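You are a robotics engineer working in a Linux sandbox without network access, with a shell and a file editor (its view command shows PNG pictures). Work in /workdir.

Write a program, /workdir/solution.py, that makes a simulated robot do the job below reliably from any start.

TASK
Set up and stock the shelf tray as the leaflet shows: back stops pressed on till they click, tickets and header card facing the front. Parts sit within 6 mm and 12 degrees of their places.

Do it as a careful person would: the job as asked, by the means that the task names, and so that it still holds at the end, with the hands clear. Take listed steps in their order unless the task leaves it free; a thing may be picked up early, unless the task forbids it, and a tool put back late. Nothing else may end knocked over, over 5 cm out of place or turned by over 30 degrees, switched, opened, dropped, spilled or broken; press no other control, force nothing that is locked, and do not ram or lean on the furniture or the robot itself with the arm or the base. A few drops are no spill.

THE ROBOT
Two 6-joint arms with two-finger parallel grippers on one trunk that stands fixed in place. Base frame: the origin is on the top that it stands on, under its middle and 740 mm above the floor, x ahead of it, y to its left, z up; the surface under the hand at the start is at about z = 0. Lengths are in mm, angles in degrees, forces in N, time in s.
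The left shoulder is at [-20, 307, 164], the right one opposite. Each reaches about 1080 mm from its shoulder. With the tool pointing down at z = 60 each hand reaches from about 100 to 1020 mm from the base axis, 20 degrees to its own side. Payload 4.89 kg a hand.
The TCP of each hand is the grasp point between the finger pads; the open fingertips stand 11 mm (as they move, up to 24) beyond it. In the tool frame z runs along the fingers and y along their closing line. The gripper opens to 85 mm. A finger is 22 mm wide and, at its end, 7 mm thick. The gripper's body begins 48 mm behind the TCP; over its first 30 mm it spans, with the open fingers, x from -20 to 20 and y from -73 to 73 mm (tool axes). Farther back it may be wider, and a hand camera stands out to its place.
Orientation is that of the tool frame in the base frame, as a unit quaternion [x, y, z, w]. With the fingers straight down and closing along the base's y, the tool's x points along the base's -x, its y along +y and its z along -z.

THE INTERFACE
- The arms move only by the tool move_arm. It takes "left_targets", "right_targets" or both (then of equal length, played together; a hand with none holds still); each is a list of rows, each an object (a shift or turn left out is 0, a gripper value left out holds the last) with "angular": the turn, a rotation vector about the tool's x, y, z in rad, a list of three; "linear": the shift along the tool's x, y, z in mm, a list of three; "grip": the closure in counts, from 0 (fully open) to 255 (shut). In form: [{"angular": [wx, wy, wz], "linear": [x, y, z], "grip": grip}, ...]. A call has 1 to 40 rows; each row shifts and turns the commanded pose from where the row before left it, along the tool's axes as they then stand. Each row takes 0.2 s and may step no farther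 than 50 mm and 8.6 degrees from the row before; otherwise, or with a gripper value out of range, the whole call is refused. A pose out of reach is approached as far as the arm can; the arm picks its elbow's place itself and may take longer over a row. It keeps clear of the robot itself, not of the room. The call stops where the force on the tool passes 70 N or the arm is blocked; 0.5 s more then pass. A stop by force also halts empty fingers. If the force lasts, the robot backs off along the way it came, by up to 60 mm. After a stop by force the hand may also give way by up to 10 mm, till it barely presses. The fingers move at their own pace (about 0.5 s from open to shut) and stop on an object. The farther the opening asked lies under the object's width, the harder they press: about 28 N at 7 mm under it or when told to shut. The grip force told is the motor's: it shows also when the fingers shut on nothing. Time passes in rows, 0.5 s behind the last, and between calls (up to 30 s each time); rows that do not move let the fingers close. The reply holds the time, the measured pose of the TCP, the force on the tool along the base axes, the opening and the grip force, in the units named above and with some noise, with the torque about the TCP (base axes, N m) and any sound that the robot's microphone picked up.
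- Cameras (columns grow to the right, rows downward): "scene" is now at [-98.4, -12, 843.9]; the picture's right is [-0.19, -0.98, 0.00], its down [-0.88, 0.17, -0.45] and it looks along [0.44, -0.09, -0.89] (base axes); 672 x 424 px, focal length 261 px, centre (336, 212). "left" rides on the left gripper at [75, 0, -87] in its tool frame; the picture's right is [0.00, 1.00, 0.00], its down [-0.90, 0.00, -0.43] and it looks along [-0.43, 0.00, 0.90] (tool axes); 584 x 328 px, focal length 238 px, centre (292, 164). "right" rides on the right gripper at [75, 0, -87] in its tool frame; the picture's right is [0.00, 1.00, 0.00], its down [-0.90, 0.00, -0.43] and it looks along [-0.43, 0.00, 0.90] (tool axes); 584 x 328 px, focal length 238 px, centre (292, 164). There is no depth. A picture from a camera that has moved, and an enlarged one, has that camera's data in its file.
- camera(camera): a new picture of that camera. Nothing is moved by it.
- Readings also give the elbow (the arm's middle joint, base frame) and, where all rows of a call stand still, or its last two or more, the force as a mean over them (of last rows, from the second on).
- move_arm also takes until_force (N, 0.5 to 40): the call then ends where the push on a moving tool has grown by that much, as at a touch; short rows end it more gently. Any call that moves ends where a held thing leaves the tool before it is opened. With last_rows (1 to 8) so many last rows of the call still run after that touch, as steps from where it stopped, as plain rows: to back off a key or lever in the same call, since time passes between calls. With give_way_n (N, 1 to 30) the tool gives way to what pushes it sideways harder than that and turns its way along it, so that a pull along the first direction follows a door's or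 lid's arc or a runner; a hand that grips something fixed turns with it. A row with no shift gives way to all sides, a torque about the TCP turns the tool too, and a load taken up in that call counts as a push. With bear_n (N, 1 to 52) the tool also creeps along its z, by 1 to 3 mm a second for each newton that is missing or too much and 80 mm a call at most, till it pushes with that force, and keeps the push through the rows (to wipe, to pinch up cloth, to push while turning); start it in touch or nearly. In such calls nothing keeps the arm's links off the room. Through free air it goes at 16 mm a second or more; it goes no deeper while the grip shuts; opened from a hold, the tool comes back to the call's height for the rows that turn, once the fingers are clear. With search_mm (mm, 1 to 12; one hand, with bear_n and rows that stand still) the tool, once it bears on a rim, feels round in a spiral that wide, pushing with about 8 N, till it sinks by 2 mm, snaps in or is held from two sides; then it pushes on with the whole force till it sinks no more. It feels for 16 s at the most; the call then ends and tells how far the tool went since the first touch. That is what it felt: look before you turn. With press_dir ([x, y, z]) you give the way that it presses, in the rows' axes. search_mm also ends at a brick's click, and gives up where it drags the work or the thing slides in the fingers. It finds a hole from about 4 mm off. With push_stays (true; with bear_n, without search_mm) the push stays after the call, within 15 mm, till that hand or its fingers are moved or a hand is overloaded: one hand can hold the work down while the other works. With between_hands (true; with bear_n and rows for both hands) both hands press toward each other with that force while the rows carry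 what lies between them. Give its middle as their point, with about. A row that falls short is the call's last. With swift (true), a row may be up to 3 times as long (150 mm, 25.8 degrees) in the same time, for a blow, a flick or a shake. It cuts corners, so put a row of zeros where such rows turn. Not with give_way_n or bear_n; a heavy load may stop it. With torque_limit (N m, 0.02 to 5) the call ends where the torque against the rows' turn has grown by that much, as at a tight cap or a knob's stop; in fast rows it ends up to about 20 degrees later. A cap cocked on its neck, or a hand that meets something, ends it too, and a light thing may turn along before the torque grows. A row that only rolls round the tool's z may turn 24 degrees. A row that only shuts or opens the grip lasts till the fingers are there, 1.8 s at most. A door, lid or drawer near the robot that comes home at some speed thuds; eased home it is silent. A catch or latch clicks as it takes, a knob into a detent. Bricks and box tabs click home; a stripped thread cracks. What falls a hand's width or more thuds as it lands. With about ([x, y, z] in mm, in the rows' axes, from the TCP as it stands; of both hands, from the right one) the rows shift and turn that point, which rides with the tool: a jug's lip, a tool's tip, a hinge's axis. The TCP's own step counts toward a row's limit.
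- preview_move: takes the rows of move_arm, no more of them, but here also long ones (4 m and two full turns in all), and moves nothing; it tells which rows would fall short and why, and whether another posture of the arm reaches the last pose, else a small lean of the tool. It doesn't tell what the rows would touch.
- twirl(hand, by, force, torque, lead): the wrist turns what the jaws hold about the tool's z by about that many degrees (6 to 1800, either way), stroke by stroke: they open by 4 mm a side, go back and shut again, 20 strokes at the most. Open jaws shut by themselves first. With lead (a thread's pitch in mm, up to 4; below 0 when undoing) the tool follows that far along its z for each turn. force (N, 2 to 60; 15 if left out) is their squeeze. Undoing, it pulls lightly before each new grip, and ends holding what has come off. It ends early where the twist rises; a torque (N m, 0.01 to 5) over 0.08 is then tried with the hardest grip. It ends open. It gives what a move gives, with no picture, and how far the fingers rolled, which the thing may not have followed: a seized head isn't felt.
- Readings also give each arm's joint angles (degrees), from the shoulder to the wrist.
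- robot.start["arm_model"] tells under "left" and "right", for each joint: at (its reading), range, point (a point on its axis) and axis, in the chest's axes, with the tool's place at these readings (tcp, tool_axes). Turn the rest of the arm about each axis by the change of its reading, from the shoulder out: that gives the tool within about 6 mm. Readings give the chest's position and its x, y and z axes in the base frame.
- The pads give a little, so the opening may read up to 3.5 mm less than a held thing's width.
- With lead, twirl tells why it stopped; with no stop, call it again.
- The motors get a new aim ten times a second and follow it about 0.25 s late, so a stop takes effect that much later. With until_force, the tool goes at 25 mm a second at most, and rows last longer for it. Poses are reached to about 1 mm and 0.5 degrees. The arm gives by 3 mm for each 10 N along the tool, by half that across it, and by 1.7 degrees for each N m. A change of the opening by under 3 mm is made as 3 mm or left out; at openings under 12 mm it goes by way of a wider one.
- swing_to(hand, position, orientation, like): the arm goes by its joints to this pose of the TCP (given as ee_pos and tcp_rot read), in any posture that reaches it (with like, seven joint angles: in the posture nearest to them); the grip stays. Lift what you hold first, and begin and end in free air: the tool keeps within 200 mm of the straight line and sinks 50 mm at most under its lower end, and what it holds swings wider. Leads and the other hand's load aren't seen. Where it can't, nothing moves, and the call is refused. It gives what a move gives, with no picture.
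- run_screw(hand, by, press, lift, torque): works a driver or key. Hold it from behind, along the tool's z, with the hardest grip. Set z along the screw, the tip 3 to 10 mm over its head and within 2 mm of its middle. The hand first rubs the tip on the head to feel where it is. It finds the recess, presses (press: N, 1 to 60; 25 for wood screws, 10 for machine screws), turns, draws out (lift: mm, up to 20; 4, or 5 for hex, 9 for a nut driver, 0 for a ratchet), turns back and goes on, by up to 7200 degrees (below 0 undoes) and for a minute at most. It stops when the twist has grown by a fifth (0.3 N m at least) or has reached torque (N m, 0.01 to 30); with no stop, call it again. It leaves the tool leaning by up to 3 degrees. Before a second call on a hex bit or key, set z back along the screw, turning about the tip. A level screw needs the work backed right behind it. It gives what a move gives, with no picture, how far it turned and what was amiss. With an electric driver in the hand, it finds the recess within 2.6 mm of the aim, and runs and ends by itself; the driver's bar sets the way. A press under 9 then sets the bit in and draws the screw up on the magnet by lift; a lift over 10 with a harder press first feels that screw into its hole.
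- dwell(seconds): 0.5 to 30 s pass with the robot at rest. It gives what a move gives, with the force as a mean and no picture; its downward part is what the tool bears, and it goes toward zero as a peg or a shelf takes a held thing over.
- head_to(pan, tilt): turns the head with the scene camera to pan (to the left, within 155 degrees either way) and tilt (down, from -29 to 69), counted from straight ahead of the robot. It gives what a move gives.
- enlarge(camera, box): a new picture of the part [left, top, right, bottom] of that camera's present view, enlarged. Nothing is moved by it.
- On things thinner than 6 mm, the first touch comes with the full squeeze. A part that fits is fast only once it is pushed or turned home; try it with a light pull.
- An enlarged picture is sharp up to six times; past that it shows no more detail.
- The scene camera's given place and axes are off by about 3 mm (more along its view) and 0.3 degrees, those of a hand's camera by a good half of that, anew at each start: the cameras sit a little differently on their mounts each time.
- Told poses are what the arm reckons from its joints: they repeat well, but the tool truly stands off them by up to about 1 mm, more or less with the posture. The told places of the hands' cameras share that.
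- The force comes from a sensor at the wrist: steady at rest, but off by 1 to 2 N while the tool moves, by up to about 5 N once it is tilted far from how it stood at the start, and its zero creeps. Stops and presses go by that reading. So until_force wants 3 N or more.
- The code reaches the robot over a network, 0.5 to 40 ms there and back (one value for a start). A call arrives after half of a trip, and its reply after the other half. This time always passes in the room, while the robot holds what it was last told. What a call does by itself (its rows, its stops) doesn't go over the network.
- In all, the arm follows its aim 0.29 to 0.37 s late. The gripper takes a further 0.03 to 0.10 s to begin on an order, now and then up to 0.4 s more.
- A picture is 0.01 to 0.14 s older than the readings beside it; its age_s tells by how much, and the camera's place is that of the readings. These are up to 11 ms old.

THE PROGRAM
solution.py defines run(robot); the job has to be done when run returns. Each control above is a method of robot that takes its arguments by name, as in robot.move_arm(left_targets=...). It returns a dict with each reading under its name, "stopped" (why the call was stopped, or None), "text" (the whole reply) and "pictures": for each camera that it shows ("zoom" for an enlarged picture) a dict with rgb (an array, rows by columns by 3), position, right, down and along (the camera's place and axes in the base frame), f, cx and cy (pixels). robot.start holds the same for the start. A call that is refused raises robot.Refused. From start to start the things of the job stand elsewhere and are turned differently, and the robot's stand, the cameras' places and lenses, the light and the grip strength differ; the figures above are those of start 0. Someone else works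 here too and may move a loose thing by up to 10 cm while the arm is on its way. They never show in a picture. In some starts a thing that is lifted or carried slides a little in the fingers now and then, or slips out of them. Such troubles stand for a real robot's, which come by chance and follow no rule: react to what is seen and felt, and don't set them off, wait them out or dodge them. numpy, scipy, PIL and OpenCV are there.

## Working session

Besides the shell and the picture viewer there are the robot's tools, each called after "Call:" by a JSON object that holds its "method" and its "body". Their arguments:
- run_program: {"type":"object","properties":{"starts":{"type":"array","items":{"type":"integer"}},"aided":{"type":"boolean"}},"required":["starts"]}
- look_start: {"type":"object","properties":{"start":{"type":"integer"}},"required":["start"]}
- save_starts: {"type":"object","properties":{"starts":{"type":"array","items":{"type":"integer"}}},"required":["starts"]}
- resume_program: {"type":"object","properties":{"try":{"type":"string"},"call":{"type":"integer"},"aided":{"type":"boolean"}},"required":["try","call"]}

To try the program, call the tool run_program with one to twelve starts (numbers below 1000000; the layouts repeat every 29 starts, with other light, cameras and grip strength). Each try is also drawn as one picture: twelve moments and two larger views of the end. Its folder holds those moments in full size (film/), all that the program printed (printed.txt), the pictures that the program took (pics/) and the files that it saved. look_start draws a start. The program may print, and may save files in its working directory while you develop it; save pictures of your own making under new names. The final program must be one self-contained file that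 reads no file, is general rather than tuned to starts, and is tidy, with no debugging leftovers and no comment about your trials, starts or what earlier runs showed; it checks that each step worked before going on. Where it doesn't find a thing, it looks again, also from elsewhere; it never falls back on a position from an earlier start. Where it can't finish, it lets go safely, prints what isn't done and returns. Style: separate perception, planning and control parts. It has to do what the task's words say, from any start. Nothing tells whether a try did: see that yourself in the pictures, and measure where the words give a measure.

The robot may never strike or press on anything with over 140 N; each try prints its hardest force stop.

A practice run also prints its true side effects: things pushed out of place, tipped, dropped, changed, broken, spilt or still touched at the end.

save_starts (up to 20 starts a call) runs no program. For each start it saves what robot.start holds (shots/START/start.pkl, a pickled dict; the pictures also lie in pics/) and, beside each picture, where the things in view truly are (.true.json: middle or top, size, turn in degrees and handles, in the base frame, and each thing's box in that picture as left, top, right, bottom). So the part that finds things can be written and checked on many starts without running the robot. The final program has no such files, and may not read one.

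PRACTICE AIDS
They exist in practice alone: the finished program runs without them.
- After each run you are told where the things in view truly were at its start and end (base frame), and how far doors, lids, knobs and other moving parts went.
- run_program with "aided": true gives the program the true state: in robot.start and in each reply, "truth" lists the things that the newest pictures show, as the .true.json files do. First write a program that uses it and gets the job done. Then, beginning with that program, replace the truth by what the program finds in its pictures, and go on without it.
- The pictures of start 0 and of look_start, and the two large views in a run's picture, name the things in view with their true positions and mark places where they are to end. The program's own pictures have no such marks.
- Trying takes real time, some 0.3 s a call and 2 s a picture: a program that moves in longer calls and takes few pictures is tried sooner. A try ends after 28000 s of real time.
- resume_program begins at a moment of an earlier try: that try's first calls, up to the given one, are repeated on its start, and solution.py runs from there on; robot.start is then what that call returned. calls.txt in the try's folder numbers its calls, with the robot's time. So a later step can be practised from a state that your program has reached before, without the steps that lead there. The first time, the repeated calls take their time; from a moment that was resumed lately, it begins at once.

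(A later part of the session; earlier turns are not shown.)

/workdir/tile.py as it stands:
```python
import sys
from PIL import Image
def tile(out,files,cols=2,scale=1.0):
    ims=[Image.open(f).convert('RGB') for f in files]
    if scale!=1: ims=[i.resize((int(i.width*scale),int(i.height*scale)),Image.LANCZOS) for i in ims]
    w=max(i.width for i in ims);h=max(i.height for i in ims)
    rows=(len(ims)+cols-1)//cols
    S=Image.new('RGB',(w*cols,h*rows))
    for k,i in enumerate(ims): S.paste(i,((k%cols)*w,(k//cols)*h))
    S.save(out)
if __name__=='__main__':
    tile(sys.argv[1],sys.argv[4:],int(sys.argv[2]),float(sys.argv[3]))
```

Call:
{"method": "run_program", "body": {"starts": [362,365,368,371,374]}}

```text
start 362: the program ran to its end; ended at 1021 s after 363 calls; force stops 0; side effects: none; picture: runs/059_start362/film.png
truly, at the start (base frame, mm): shelf tray plate middle [328.0, 100.0, 18.0], turned -90.0 degrees; lane divider middle [261.0, 294.0, 36.0], turned -8.0 degrees; lane divider middle [265.0, 328.0, 36.0], turned -8.0 degrees; lane divider middle [270.0, 362.0, 36.0], turned -8.0 degrees; lane divider middle [275.0, 395.0, 36.0], turned -8.0 degrees; front fence middle [473.0, 84.0, 26.0], turned -87.0 degrees; header card middle [450.0, -217.0, 73.0], turned -90.0 degrees; mini liner carton middle [359.0, -170.0, 44.0], turned -81.0 degrees; purple price ticket middle [266.0, -247.0, 24.0], turned -93.0 degrees; cotton swab carton middle [83.0, -83.0, 44.0], turned 178.0 degrees; green price ticket middle [274.0, -97.0, 24.0], turned -93.0 degrees; fabric plaster carton middle [631.0, -126.0, 44.0], turned -8.0 degrees; red price ticket middle [270.0, -172.0, 24.0], turned -93.0 degrees; back stop middle [159.0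, 506.0, 8.0], turned -67.0 degrees; back stop middle [265.0, 503.0, 8.0], turned 31.0 degrees; back stop middle [335.0, 492.0, 36.0], turned -87.0 degrees
truly, at the end (base frame, mm): shelf tray plate middle [328.0, 100.0, 18.0], turned -90.0 degrees; lane divider middle [336.0, 211.0, 40.0], turned 0.0 degrees; lane divider middle [336.0, 137.0, 40.0], turned 0.0 degrees; lane divider middle [335.0, 62.0, 40.0], turned 0.0 degrees; lane divider middle [336.0, -12.0, 40.0], turned 0.0 degrees; front fence middle [266.0, 100.0, 30.0], turned -90.0 degrees; header card middle [411.0, 100.0, 77.0], turned -90.0 degrees; mini liner carton middle [295.0, 174.0, 56.0], turned -90.0 degrees; purple price ticket middle [243.0, 174.0, 28.0], turned -90.0 degrees; cotton swab carton middle [295.0, 99.0, 56.0], turned 90.0 degrees; green price ticket middle [243.0, 100.0, 28.0], turned -90.0 degrees; fabric plaster carton middle [296.0, 26.0, 56.0], turned 90.0 degrees; red price ticket middle [242.0, 26.0, 28.0], turned -90.0 degrees; back stop middle [328.0, 26.0, 48.0], turned 90.0 degrees; back stop middle [328.0, 100.0, 48.0], turned 90.0 degrees; back stop middle [328.0, 174.0, 48.0], turned -90.0 degrees
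The tray is set up and stocked.

start 365: the program ran to its end; ended at 1002 s after 365 calls; force stops 0; side effects: none; picture: runs/059_start365/film.png
truly, at the start (base frame, mm): shelf tray plate middle [309.0, -28.0, 18.0], turned 92.0 degrees; lane divider middle [395.0, 181.0, 36.0], turned -17.0 degrees; lane divider middle [405.0, 213.0, 36.0], turned -17.0 degrees; lane divider middle [415.0, 246.0, 36.0], turned -17.0 degrees; lane divider middle [425.0, 278.0, 36.0], turned -17.0 degrees; front fence middle [473.0, -6.0, 26.0], turned -99.0 degrees; header card middle [539.0, -287.0, 73.0], turned -120.0 degrees; purple price ticket middle [269.0, -374.0, 24.0], turned -91.0 degrees; cotton swab carton middle [401.0, -451.0, 44.0], turned 99.0 degrees; green price ticket middle [272.0, -225.0, 24.0], turned -91.0 degrees; fabric plaster carton middle [342.0, -277.0, 44.0], turned -171.0 degrees; red price ticket middle [270.0, -299.0, 24.0], turned -91.0 degrees; back stop middle [229.0, 411.0, 8.0], turned -131.0 degrees; back stop middle [194.0, 323.0, 36.0], turned -117.0 degrees; back stop middle [453.0, 416.0, 36.0], turned -50.0 degrees; shelf tray leaflet middle [667.0, 74.0, 133.0], turned -95.0 degrees
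truly, at the end (base frame, mm): shelf tray plate middle [309.0, -28.0, 18.0], turned 92.0 degrees; lane divider middle [304.0, -140.0, 40.0], turned 2.0 degrees; lane divider middle [303.0, -65.0, 40.0], turned 2.0 degrees; lane divider middle [300.0, 8.0, 40.0], turned 2.0 degrees; lane divider middle [297.0, 82.0, 40.0], turned 2.0 degrees; front fence middle [372.0, -27.0, 30.0], turned -88.0 degrees; header card middle [226.0, -31.0, 77.0], turned 92.0 degrees; mini liner carton middle [345.0, -101.0, 56.0], turned -89.0 degrees; purple price ticket middle [398.0, -99.0, 28.0], turned 92.0 degrees; cotton swab carton middle [342.0, -27.0, 56.0], turned 91.0 degrees; green price ticket middle [395.0, -26.0, 28.0], turned 91.0 degrees; fabric plaster carton middle [340.0, 47.0, 56.0], turned -88.0 degrees; red price ticket middle [393.0, 48.0, 28.0], turned 91.0 degrees; back stop middle [307.0, 46.0, 48.0], turned 92.0 degrees; back stop middle [309.0, -28.0, 48.0], turned -89.0 degrees; back stop middle [311.0, -102.0, 48.0], turned -88.0 degrees
The tray is set up and stocked.

start 368: the program ran to its end; ended at 1034 s after 387 calls; force stops 0; side effects: none; picture: runs/059_start368/film.png
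truly, at the start (base frame, mm): shelf tray plate middle [298.0, 49.0, 18.0], turned -10.0 degrees; lane divider middle [438.0, 287.0, 36.0], turned 18.0 degrees; lane divider middle [428.0, 320.0, 36.0], turned 18.0 degrees; lane divider middle [417.0, 352.0, 36.0], turned 18.0 degrees; lane divider middle [407.0, 384.0, 36.0], turned 18.0 degrees; front fence middle [518.0, 91.0, 26.0], turned -90.0 degrees; header card middle [407.0, -214.0, 73.0], turned -109.0 degrees; mini liner carton middle [347.0, -417.0, 44.0], turned -109.0 degrees; purple price ticket middle [277.0, -285.0, 24.0], turned -89.0 degrees; cotton swab carton middle [565.0, -213.0, 44.0], turned -179.0 degrees; green price ticket middle [276.0, -135.0, 24.0], turned -89.0 degrees; fabric plaster carton middle [91.0, -138.0, 44.0], turned -157.0 degrees; red price ticket middle [276.0, -210.0, 24.0], turned -89.0 degrees; back stop middle [312.0, 501.0, 36.0], turned -62.0 degrees; back stop middle [428.0, 520.0, 8.0], turned 105.0 degrees; divider holder middle [423.0, 336.0, 10.0], turned 18.0 degrees
truly, at the end (base frame, mm): shelf tray plate middle [298.0, 49.0, 18.0], turned -10.0 degrees; lane divider middle [409.0, 37.0, 40.0], turned 80.0 degrees; lane divider middle [336.0, 50.0, 40.0], turned 80.0 degrees; lane divider middle [263.0, 63.0, 40.0], turned 80.0 degrees; lane divider middle [190.0, 77.0, 40.0], turned 80.0 degrees; front fence middle [286.0, -13.0, 30.0], turned -10.0 degrees; header card middle [313.0, 130.0, 77.0], turned -10.0 degrees; mini liner carton middle [219.0, 29.0, 56.0], turned 170.0 degrees; purple price ticket middle [210.0, -23.0, 28.0], turned -10.0 degrees; cotton swab carton middle [291.0, 16.0, 56.0], turned 169.0 degrees; green price ticket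 middle [282.0, -36.0, 28.0], turned -10.0 degrees; fabric plaster carton middle [365.0, 2.0, 56.0], turned 169.0 degrees; red price ticket middle [356.0, -49.0, 28.0], turned -10.0 degrees; back stop middle [371.0, 36.0, 48.0], turned 170.0 degrees; back stop middle [225.0, 62.0, 48.0], turned -10.0 degrees; back stop middle [298.0, 49.0, 48.0], turned -10.0 degrees
Setback: the plate wasn't where it had been.
The tray is set up and stocked.

start 371: the program ran to its end; ended at 1166 s after 420 calls; force stops 0; side effects: none; picture: runs/059_start371/film.png
truly, at the start (base frame, mm): shelf tray plate middle [229.0, 104.0, 18.0], turned -175.0 degrees; lane divider middle [285.0, 248.0, 36.0], turned 0.0 degrees; lane divider middle [285.0, 282.0, 36.0], turned 0.0 degrees; lane divider middle [285.0, 316.0, 36.0], turned 0.0 degrees; lane divider middle [285.0, 350.0, 36.0], turned 0.0 degrees; front fence middle [422.0, -5.0, 26.0], turned -86.0 degrees; header card middle [433.0, -259.0, 73.0], turned -91.0 degrees; mini liner carton middle [637.0, -181.0, 44.0], turned 116.0 degrees; purple price ticket middle [220.0, -238.0, 24.0], turned -75.0 degrees; cotton swab carton middle [329.0, -342.0, 44.0], turned 131.0 degrees; green price ticket middle [180.0, -93.0, 24.0], turned -75.0 degrees; fabric plaster carton middle [341.0, -74.0, 44.0], turned -112.0 degrees; red price ticket middle [200.0, -166.0, 24.0], turned -75.0 degrees; back stop middle [371.0, 440.0, 8.0], turned 168.0 degrees; back stop middle [503.0, 421.0, 8.0], turned -46.0 degrees; shelf tray leaflet middle [607.0, 100.0, 133.0], turned -95.0 degrees
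truly, at the end (base frame, mm): shelf tray plate middle [229.0, 104.0, 18.0], turned -175.0 degrees; lane divider middle [266.0, 99.0, 40.0], turned -85.0 degrees; lane divider middle [340.0, 107.0, 40.0], turned -85.0 degrees; lane divider middle [193.0, 92.0, 40.0], turned -85.0 degrees; lane divider middle [119.0, 85.0, 40.0], turned -85.0 degrees; front fence middle [223.0, 166.0, 30.0], turned 5.0 degrees; header card middle [237.0, 21.0, 77.0], turned -175.0 degrees; mini liner carton middle [299.0, 144.0, 56.0], turned -175.0 degrees; purple price ticket middle [294.0, 196.0, 28.0], turned -175.0 degrees; cotton swab carton middle [226.0, 136.0, 56.0], turned -175.0 degrees; green price ticket middle [220.0, 189.0, 28.0], turned -174.0 degrees; fabric plaster carton middle [153.0, 129.0, 56.0], turned -175.0 degrees; red price ticket middle [147.0, 182.0, 28.0], turned -175.0 degrees; back stop middle [229.0, 104.0, 48.0], turned 5.0 degrees; back stop middle [155.0, 97.0, 48.0], turned -175.0 degrees; back stop middle [302.0, 111.0, 48.0], turned 5.0 degrees
Setback: the back stop slipped out of the fingers.
The tray is set up and stocked.

start 374: the program ran to its end; ended at 1160 s after 397 calls; force stops 0; side effects: none; picture: runs/059_start374/film.png
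truly, at the start (base frame, mm): shelf tray plate middle [222.0, 199.0, 18.0], turned 147.0 degrees; lane divider middle [313.0, 399.0, 36.0], turned 0.0 degrees; lane divider middle [313.0, 433.0, 36.0], turned 0.0 degrees; lane divider middle [313.0, 467.0, 36.0], turned 0.0 degrees; lane divider middle [313.0, 501.0, 36.0], turned 0.0 degrees; front fence middle [458.0, 188.0, 26.0], turned -90.0 degrees; header card middle [528.0, -74.0, 73.0], turned -88.0 degrees; mini liner carton middle [192.0, -180.0, 44.0], turned -133.0 degrees; purple price ticket middle [278.0, -203.0, 24.0], turned -94.0 degrees; cotton swab carton middle [431.0, -90.0, 44.0], turned -111.0 degrees; green price ticket middle [289.0, -53.0, 24.0], turned -94.0 degrees; fabric plaster carton middle [104.0, -8.0, 44.0], turned 128.0 degrees; red price ticket middle [284.0, -128.0, 24.0], turned -94.0 degrees; back stop middle [304.0, 633.0, 36.0], turned -110.0 degrees; back stop middle [466.0, 515.0, 8.0], turned -70.0 degrees; divider holder middle [313.0, 450.0, 10.0], turned 0.0 degrees
truly, at the end (base frame, mm): shelf tray plate middle [222.0, 199.0, 18.0], turned 147.0 degrees; lane divider middle [311.0, 132.0, 40.0], turned 57.0 degrees; lane divider middle [249.0, 172.0, 40.0], turned 57.0 degrees; lane divider middle [186.0, 212.0, 40.0], turned 57.0 degrees; lane divider middle [125.0, 253.0, 40.0], turned -123.0 degrees; front fence middle [256.0, 252.0, 30.0], turned -33.0 degrees; header card middle [177.0, 129.0, 77.0], turned 147.0 degrees; mini liner carton middle [302.0, 187.0, 56.0], turned -33.0 degrees; purple price ticket middle [332.0, 231.0, 28.0], turned 147.0 degrees; cotton swab carton middle [241.0, 227.0, 56.0], turned -33.0 degrees; green price ticket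 middle [270.0, 271.0, 28.0], turned 147.0 degrees; fabric plaster carton middle [179.0, 268.0, 56.0], turned 147.0 degrees; red price ticket middle [207.0, 312.0, 28.0], turned 147.0 degrees; back stop middle [160.0, 239.0, 48.0], turned -33.0 degrees; back stop middle [284.0, 159.0, 48.0], turned 147.0 degrees; back stop middle [222.0, 199.0, 48.0], turned 147.0 degrees
The tray is set up and stocked.
```

Call:
{"method": "run_program", "body": {"starts": [377,380,383,386,389]}}

```text
start 377: the program ran to its end; ended at 1349 s after 449 calls; force stops 0; side effects: none; picture: runs/060_start377/film.png
truly, at the start (base frame, mm): shelf tray plate middle [157.0, -218.0, 18.0], turned -24.0 degrees; lane divider middle [316.0, -29.0, 36.0], turned -3.0 degrees; lane divider middle [318.0, 5.0, 36.0], turned -3.0 degrees; lane divider middle [320.0, 39.0, 36.0], turned -3.0 degrees; lane divider middle [322.0, 73.0, 36.0], turned -3.0 degrees; front fence middle [492.0, -194.0, 26.0], turned -92.0 degrees; header card middle [484.0, -461.0, 73.0], turned -96.0 degrees; mini liner carton middle [653.0, -463.0, 44.0], turned -58.0 degrees; cotton swab carton middle [386.0, -596.0, 44.0], turned -171.0 degrees; green price ticket middle [274.0, -451.0, 24.0], turned -102.0 degrees; fabric plaster carton middle [391.0, -483.0, 44.0], turned 39.0 degrees; back stop middle [212.0, 74.0, 36.0], turned -88.0 degrees; back stop middle [368.0, 233.0, 36.0], turned -69.0 degrees; back stop middle [480.0, 139.0, 8.0], turned 132.0 degrees; shelf tray leaflet middle [653.0, -178.0, 133.0], turned -86.0 degrees; card holder middle [484.0, -461.0, 20.0], turned -96.0 degrees
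truly, at the end (base frame, mm): shelf tray plate middle [157.0, -218.0, 18.0], turned -24.0 degrees; lane divider middle [58.0, -166.0, 40.0], turned 66.0 degrees; lane divider middle [126.0, -195.0, 40.0], turned 66.0 degrees; lane divider middle [194.0, -225.0, 40.0], turned 66.0 degrees; lane divider middle [262.0, -255.0, 40.0], turned 66.0 degrees; front fence middle [132.0, -275.0, 30.0], turned -24.0 degrees; header card middle [191.0, -142.0, 77.0], turned -24.0 degrees; mini liner carton middle [76.0, -219.0, 56.0], turned -24.0 degrees; purple price ticket middle [55.0, -267.0, 28.0], turned -24.0 degrees; cotton swab carton middle [143.0, -247.0, 56.0], turned 156.0 degrees; green price ticket middle [123.0, -296.0, 28.0], turned -24.0 degrees; fabric plaster carton middle [212.0, -279.0, 56.0], turned -24.0 degrees; red price ticket middle [190.0, -326.0, 28.0], turned -24.0 degrees; back stop middle [157.0, -218.0, 48.0], turned 156.0 degrees; back stop middle [89.0, -188.0, 48.0], turned -23.0 degrees; back stop middle [225.0, -248.0, 48.0], turned 156.0 degrees
The tray is set up and stocked.

start 380: the program ran to its end; ended at 1180 s after 441 calls; force stops 0; side effects: none; picture: runs/060_start380/film.png
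truly, at the start (base frame, mm): shelf tray plate middle [257.0, -105.0, 18.0], turned -49.0 degrees; lane divider middle [301.0, 105.0, 36.0], turned -1.0 degrees; lane divider middle [302.0, 139.0, 36.0], turned -1.0 degrees; lane divider middle [302.0, 173.0, 36.0], turned -1.0 degrees; lane divider middle [302.0, 207.0, 36.0], turned -1.0 degrees; front fence middle [482.0, -55.0, 26.0], turned -101.0 degrees; header card middle [525.0, -422.0, 73.0], turned -99.0 degrees; mini liner carton middle [187.0, -494.0, 44.0], turned -66.0 degrees; purple price ticket middle [266.0, -508.0, 24.0], turned -94.0 degrees; cotton swab carton middle [391.0, -554.0, 44.0], turned -155.0 degrees; green price ticket middle [277.0, -358.0, 24.0], turned -94.0 degrees; fabric plaster carton middle [170.0, -321.0, 44.0], turned -147.0 degrees; red price ticket middle [272.0, -433.0, 24.0], turned -94.0 degrees; back stop middle [95.0, 148.0, 8.0], turned -164.0 degrees; back stop middle [422.0, 179.0, 36.0], turned -103.0 degrees; back stop middle [418.0, 284.0, 36.0], turned -71.0 degrees
truly, at the end (base frame, mm): shelf tray plate middle [257.0, -105.0, 18.0], turned -49.0 degrees; lane divider middle [189.0, -16.0, 40.0], turned 41.0 degrees; lane divider middle [238.0, -71.0, 40.0], turned 41.0 degrees; lane divider middle [287.0, -127.0, 40.0], turned 42.0 degrees; lane divider middle [337.0, -183.0, 40.0], turned 42.0 degrees; front fence middle [210.0, -146.0, 30.0], turned -49.0 degrees; header card middle [319.0, -50.0, 77.0], turned -49.0 degrees; mini liner carton middle [182.0, -70.0, 56.0], turned -48.0 degrees; purple price ticket middle [144.0, -107.0, 28.0], turned -48.0 degrees; cotton swab carton middle [231.0, -125.0, 56.0], turned 132.0 degrees; green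 price ticket middle [193.0, -162.0, 28.0], turned -49.0 degrees; fabric plaster carton middle [281.0, -182.0, 56.0], turned -49.0 degrees; red price ticket middle [242.0, -217.0, 28.0], turned -48.0 degrees; back stop middle [306.0, -160.0, 48.0], turned -49.0 degrees; back stop middle [257.0, -105.0, 48.0], turned -49.0 degrees; back stop middle [208.0, -49.0, 48.0], turned -49.0 degrees
Setback: the fence slipped out of the fingers.
The tray is set up and stocked.

start 383: the program ran to its end; ended at 1029 s after 366 calls; force stops 0; side effects: none; picture: runs/060_start383/film.png
truly, at the start (base frame, mm): shelf tray plate middle [295.0, 49.0, 18.0], turned 73.0 degrees; lane divider middle [237.0, 266.0, 36.0], turned 8.0 degrees; lane divider middle [232.0, 300.0, 36.0], turned 8.0 degrees; lane divider middle [228.0, 334.0, 36.0], turned 8.0 degrees; lane divider middle [223.0, 367.0, 36.0], turned 8.0 degrees; front fence middle [496.0, 19.0, 26.0], turned -100.0 degrees; header card middle [404.0, -289.0, 73.0], turned -98.0 degrees; mini liner carton middle [86.0, -65.0, 44.0], turned -134.0 degrees; purple price ticket middle [278.0, -352.0, 24.0], turned -92.0 degrees; cotton swab carton middle [579.0, -286.0, 44.0], turned 130.0 degrees; green price ticket middle [284.0, -202.0, 24.0], turned -92.0 degrees; fabric plaster carton middle [197.0, -285.0, 44.0], turned -144.0 degrees; red price ticket middle [281.0, -277.0, 24.0], turned -92.0 degrees; back stop middle [367.0, 322.0, 36.0], turned -127.0 degrees; back stop middle [344.0, 450.0, 36.0], turned -72.0 degrees; back stop middle [502.0, 447.0, 8.0], turned 102.0 degrees
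truly, at the end (base frame, mm): shelf tray plate middle [295.0, 49.0, 18.0], turned 73.0 degrees; lane divider middle [254.0, -55.0, 40.0], turned -17.0 degrees; lane divider middle [276.0, 17.0, 40.0], turned -17.0 degrees; lane divider middle [299.0, 86.0, 40.0], turned -18.0 degrees; lane divider middle [321.0, 157.0, 40.0], turned -17.0 degrees; front fence middle [355.0, 30.0, 30.0], turned -107.0 degrees; header card middle [216.0, 74.0, 77.0], turned 73.0 degrees; mini liner carton middle [306.0, -33.0, 56.0], turned -108.0 degrees; purple price ticket middle [355.0, -48.0, 28.0], turned 73.0 degrees; cotton swab carton middle [328.0, 39.0, 56.0], turned 73.0 degrees; green price ticket middle [377.0, 23.0, 28.0], turned 73.0 degrees; fabric plaster carton middle [349.0, 109.0, 56.0], turned -107.0 degrees; red price ticket middle [400.0, 94.0, 28.0], turned 73.0 degrees; back stop middle [295.0, 49.0, 48.0], turned -107.0 degrees; back stop middle [273.0, -22.0, 48.0], turned -107.0 degrees; back stop middle [317.0, 120.0, 48.0], turned 73.0 degrees
The tray is set up and stocked.

start 386: the program ran to its end; ended at 1051 s after 368 calls; force stops 0; side effects: none; picture: runs/060_start386/film.png
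truly, at the start (base frame, mm): shelf tray plate middle [328.0, -100.0, 18.0], turned -90.0 degrees; lane divider middle [272.0, 95.0, 36.0], turned -2.0 degrees; lane divider middle [273.0, 129.0, 36.0], turned -2.0 degrees; lane divider middle [274.0, 163.0, 36.0], turned -2.0 degrees; lane divider middle [276.0, 197.0, 36.0], turned -2.0 degrees; front fence middle [493.0, -166.0, 26.0], turned -92.0 degrees; header card middle [513.0, -424.0, 73.0], turned -77.0 degrees; mini liner carton middle [147.0, -207.0, 44.0], turned -85.0 degrees; cotton swab carton middle [348.0, -366.0, 44.0], turned -80.0 degrees; fabric plaster carton middle [150.0, -83.0, 44.0], turned -13.0 degrees; back stop middle [131.0, 264.0, 36.0], turned -69.0 degrees; back stop middle [274.0, 276.0, 36.0], turned -112.0 degrees; back stop middle [366.0, 330.0, 8.0], turned 121.0 degrees; shelf tray leaflet middle [663.0, -72.0, 133.0], turned -96.0 degrees; card holder middle [513.0, -424.0, 20.0], turned -77.0 degrees; ticket card box middle [723.0, -700.0, 38.0], turned -86.0 degrees
truly, at the end (base frame, mm): shelf tray plate middle [328.0, -100.0, 18.0], turned -90.0 degrees; lane divider middle [335.0, -211.0, 40.0], turned 0.0 degrees; lane divider middle [335.0, -137.0, 40.0], turned 0.0 degrees; lane divider middle [336.0, -63.0, 40.0], turned 0.0 degrees; lane divider middle [336.0, 11.0, 40.0], turned 0.0 degrees; front fence middle [266.0, -100.0, 30.0], turned -90.0 degrees; header card middle [411.0, -100.0, 77.0], turned -90.0 degrees; mini liner carton middle [294.0, -27.0, 56.0], turned -90.0 degrees; purple price ticket middle [242.0, -26.0, 28.0], turned -90.0 degrees; cotton swab carton middle [293.0, -100.0, 56.0], turned -90.0 degrees; green price ticket middle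 [242.0, -100.0, 28.0], turned -90.0 degrees; fabric plaster carton middle [295.0, -175.0, 56.0], turned -90.0 degrees; red price ticket middle [242.0, -174.0, 28.0], turned -91.0 degrees; back stop middle [328.0, -100.0, 48.0], turned -90.0 degrees; back stop middle [328.0, -26.0, 48.0], turned -90.0 degrees; back stop middle [328.0, -174.0, 48.0], turned 90.0 degrees
The tray is set up and stocked.

start 389: the program ran to its end; ended at 1471 s after 518 calls; force stops 0; side effects: none; picture: runs/060_start389/film.png
truly, at the start (base frame, mm): shelf tray plate middle [250.0, -204.0, 18.0], turned 118.0 degrees; lane divider middle [278.0, 18.0, 36.0], turned 6.0 degrees; lane divider middle [275.0, 52.0, 36.0], turned 6.0 degrees; lane divider middle [271.0, 85.0, 36.0], turned 6.0 degrees; lane divider middle [267.0, 119.0, 36.0], turned 6.0 degrees; front fence middle [457.0, -279.0, 26.0], turned -94.0 degrees; header card middle [571.0, -476.0, 73.0], turned -109.0 degrees; mini liner carton middle [421.0, -560.0, 44.0], turned -180.0 degrees; purple price ticket middle [278.0, -587.0, 24.0], turned -91.0 degrees; cotton swab carton middle [405.0, -653.0, 44.0], turned -131.0 degrees; green price ticket middle [281.0, -437.0, 24.0], turned -91.0 degrees; fabric plaster carton middle [117.0, -601.0, 44.0], turned 125.0 degrees; red price ticket middle [279.0, -512.0, 24.0], turned -91.0 degrees; back stop middle [147.0, 71.0, 36.0], turned -130.0 degrees; back stop middle [259.0, 211.0, 36.0], turned -121.0 degrees; back stop middle [440.0, 125.0, 36.0], turned -45.0 degrees
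truly, at the end (base frame, mm): shelf tray plate middle [250.0, -204.0, 18.0], turned 119.0 degrees; lane divider middle [296.0, -305.0, 40.0], turned 29.0 degrees; lane divider middle [261.0, -240.0, 40.0], turned 29.0 degrees; lane divider middle [225.0, -175.0, 40.0], turned 28.0 degrees; lane divider middle [190.0, -110.0, 40.0], turned 29.0 degrees; front fence middle [305.0, -175.0, 30.0], turned 118.0 degrees; header card middle [177.0, -243.0, 77.0], turned 119.0 degrees; mini liner carton middle [315.0, -253.0, 56.0], turned 119.0 degrees; purple price ticket middle [361.0, -227.0, 28.0], turned 119.0 degrees; cotton swab carton middle [279.0, -187.0, 56.0], turned -62.0 degrees; green price ticket middle [325.0, -163.0, 28.0], turned 118.0 degrees; fabric plaster carton middle [244.0, -123.0, 56.0], turned 119.0 degrees; red price ticket middle [290.0, -97.0, 28.0], turned 118.0 degrees; back stop middle [215.0, -139.0, 48.0], turned -62.0 degrees; back stop middle [250.0, -204.0, 48.0], turned -61.0 degrees; back stop middle [285.0, -269.0, 48.0], turned -61.0 degrees
Setback: the back stop slipped out of the fingers.
Setback: the fence slipped out of the fingers.
Setback: the fingers didn't get hold of the fence.
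Setback: the green carton slipped out of the fingers.
Setback: the purple ticket slipped out of the fingers.
The tray is set up and stocked.
```

```bash
cd /workdir/dev; python3 - <<'E'
s=open('t28.py').read();i=s.index('D={');j=s.index('K=[')
D='''D={362:"328 100 18 -90;336 211 40 0;336 137 40 0;335 62 40 0;336 -12 40 0;266 100 30 -90;411 100 77 -90;295 174 56 -90;243 174 28 -90;295 99 56 90;243 100 28 -90;296 26 56 90;242 26 28 -90;328 26 48 90;328 100 48 90;328 174 48 -90",
365:"309 -28 18 92;304 -140 40 2;303 -65 40 2;300 8 40 2;297 82 40 2;372 -27 30 -88;226 -31 77 92;345 -101 56 -89;398 -99 28 92;342 -27 56 91;395 -26 28 91;340 47 56 -88;393 48 28 91;307 46 48 92;309 -28 48 -89;311 -102 48 -88",
368:"298 49 18 -10;409 37 40 80;336 50 40 80;263 63 40 80;190 77 40 80;286 -13 30 -10;313 130 77 -10;219 29 56 170;210 -23 28 -10;291 16 56 169;282 -36 28 -10;365 2 56 169;356 -49 28 -10;371 36 48 170;225 62 48 -10;298 49 48 -10",
371:"229 104 18 -175;266 99 40 -85;340 107 40 -85;193 92 40 -85;119 85 40 -85;223 166 30 5;237 21 77 -175;299 144 56 -175;294 196 28 -175;226 136 56 -175;220 189 28 -174;153 129 56 -175;147 182 28 -175;229 104 48 5;155 97 48 -175;302 111 48 5",
374:"222 199 18 147;311 132 40 57;249 172 40 57;186 212 40 57;125 253 40 -123;256 252 30 -33;177 129 77 147;302 187 56 -33;332 231 28 147;241 227 56 -33;270 271 28 147;179 268 56 147;207 312 28 147;160 239 48 -33;284 159 48 147;222 199 48 147",
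377:"157 -218 18 -24;58 -166 40 66;126 -195 40 66;194 -225 40 66;262 -255 40 66;132 -275 30 -24;191 -142 77 -24;76 -219 56 -24;55 -267 28 -24;143 -247 56 156;123 -296 28 -24;212 -279 56 -24;190 -326 28 -24;157 -218 48 156;89 -188 48 -23;225 -248 48 156",
380:"257 -105 18 -49;189 -16 40 41;238 -71 40 41;287 -127 40 42;337 -183 40 42;210 -146 30 -49;319 -50 77 -49;182 -70 56 -48;144 -107 28 -48;231 -125 56 132;193 -162 28 -49;281 -182 56 -49;242 -217 28 -48;306 -160 48 -49;257 -105 48 -49;208 -49 48 -49",
383:"295 49 18 73;254 -55 40 -17;276 17 40 -17;299 86 40 -18;321 157 40 -17;355 30 30 -107;216 74 77 73;306 -33 56 -108;355 -48 28 73;328 39 56 73;377 23 28 73;349 109 56 -107;400 94 28 73;295 49 48 -107;273 -22 48 -107;317 120 48 73",
386:"328 -100 18 -90;335 -211 40 0;335 -137 40 0;336 -63 40 0;336 11 40 0;266 -100 30 -90;411 -100 77 -90;294 -27 56 -90;242 -26 28 -90;293 -100 56 -90;242 -100 28 -90;295 -175 56 -90;242 -174 28 -91;328 -100 48 -90;328 -26 48 -90;328 -174 48 90",
389:"250 -204 18 119;296 -305 40 29;261 -240 40 29;225 -175 40 28;190 -110 40 29;305 -175 30 118;177 -243 77 119;315 -253 56 119;361 -227 28 119;279 -187 56 -62;325 -163 28 118;244 -123 56 119;290 -97 28 118;215 -139 48 -62;250 -204 48 -61;285 -269 48 -61"}
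'''
open('t30.py','w').write(s[:i]+D+s[j:])
E
python3 t30.py; cmp ../solution.py snap/solution_v059.py && cmp ../solution.py ../runs/060_start389/solution.py && echo same; cd ../runs; f=""; for r in 059_start* 060_start*; do f="$f $r/pics/$(ls $r/pics | grep 'right.png' | sort -n | tail -1)"; done; python3 ../tile.py /tmp/t.png 4 0.8 $f
```

```text
362 15 slots, worst [1.8 0. ]
365 15 slots, worst [1.6 1. ]
368 15 slots, worst [1.8 1. ]
371 15 slots, worst [1.9 1. ]
374 15 slots, worst [1.5 0. ]
377 15 slots, worst [1.4 1. ]
380 15 slots, worst [2. 1.]
383 15 slots, worst [1.9 1. ]
386 15 slots, worst [2. 1.]
389 15 slots, worst [1.8 1. ]
same
```

View /tmp/t.png

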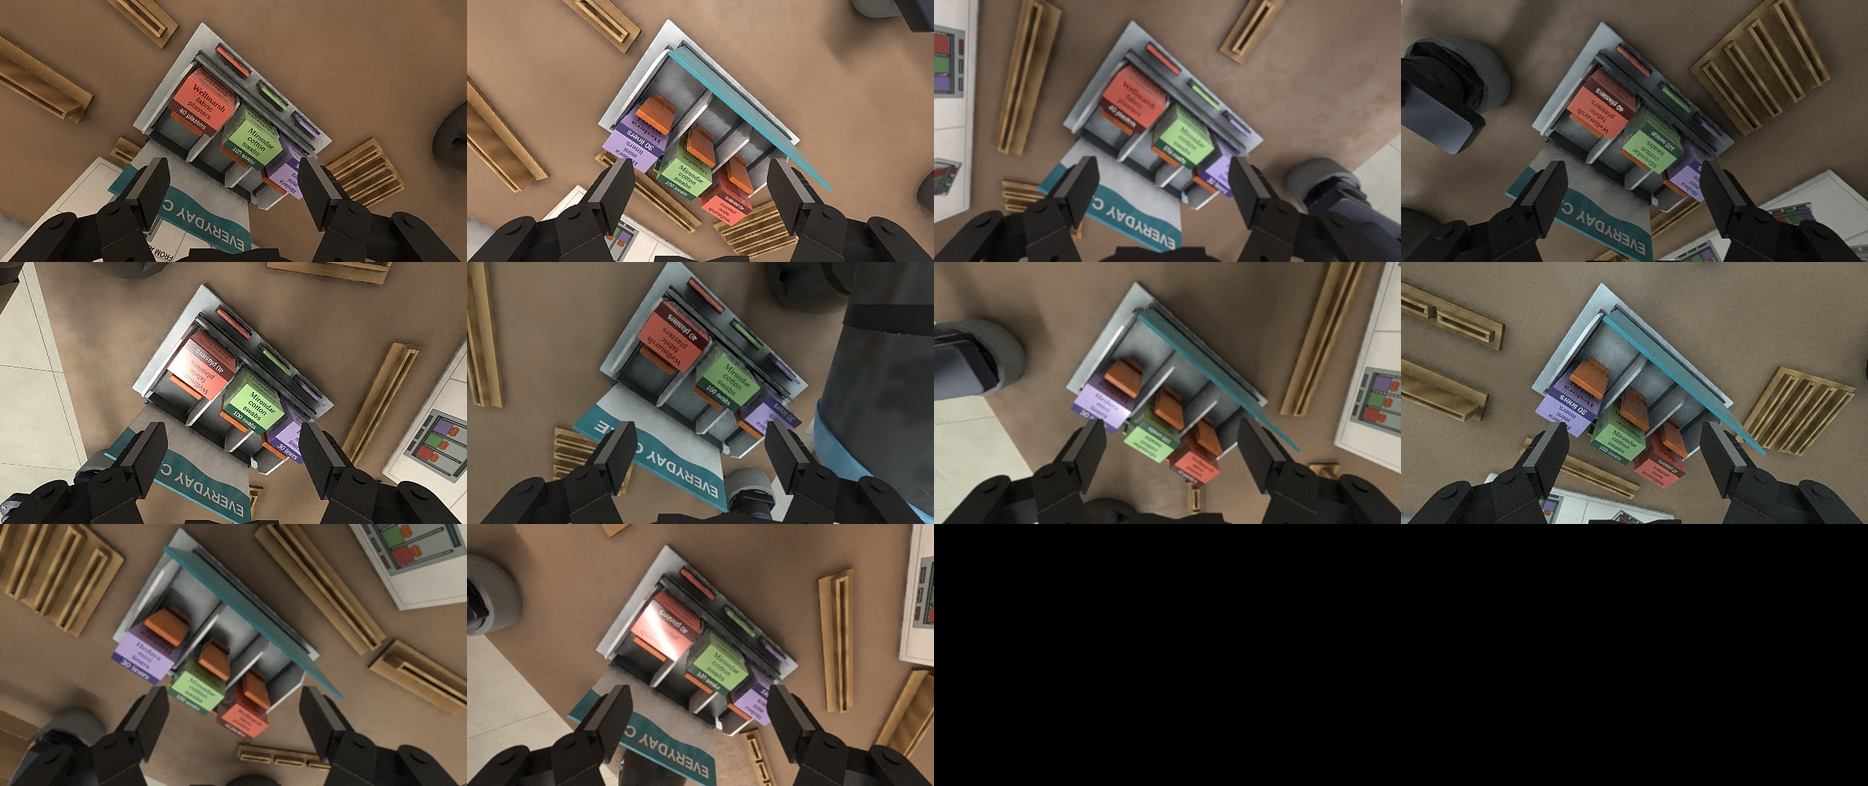

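View /workdir/runs/060_start389/film.png

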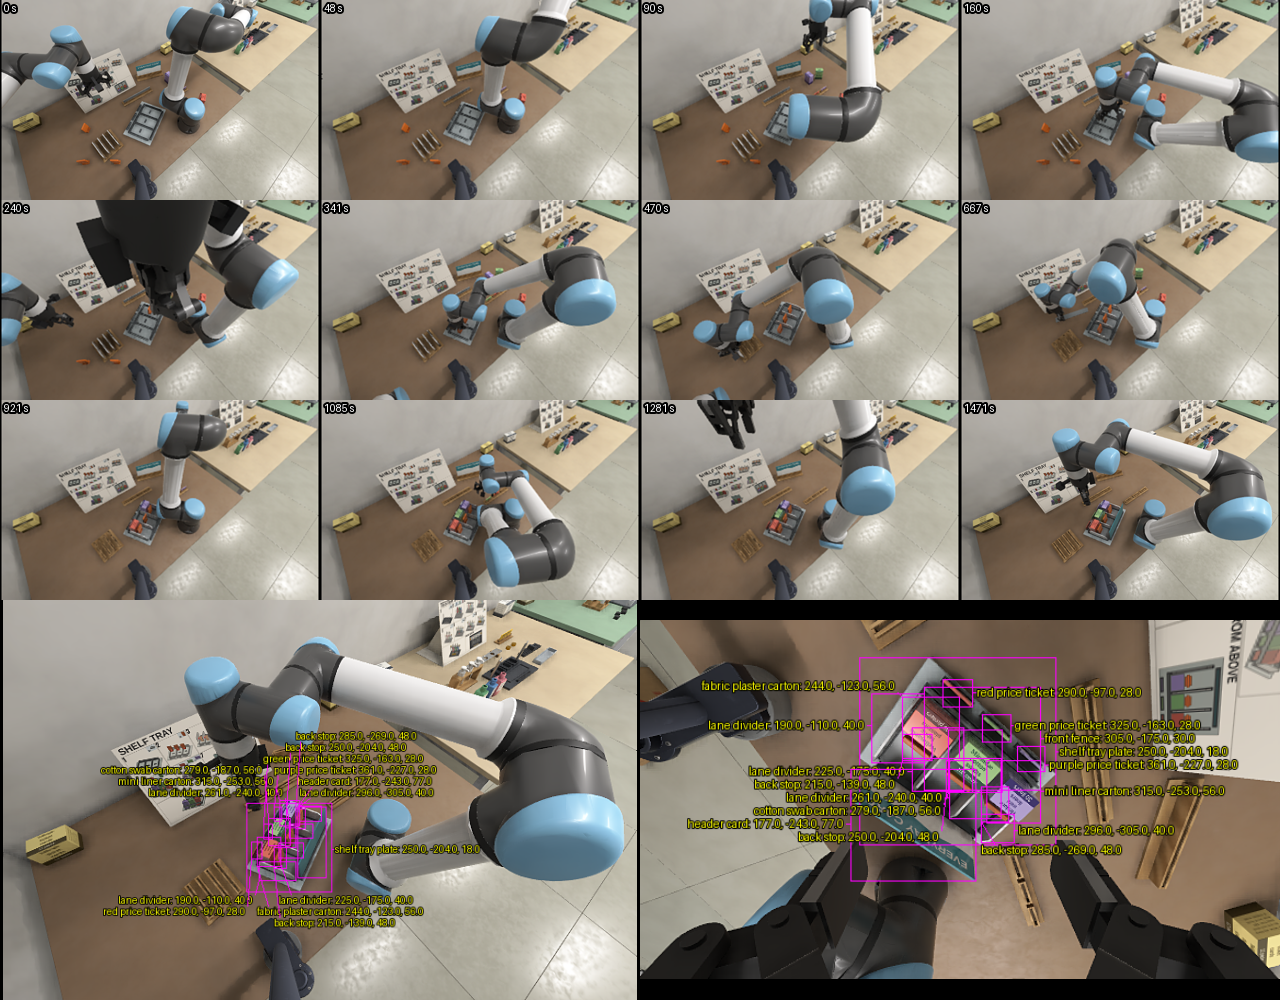

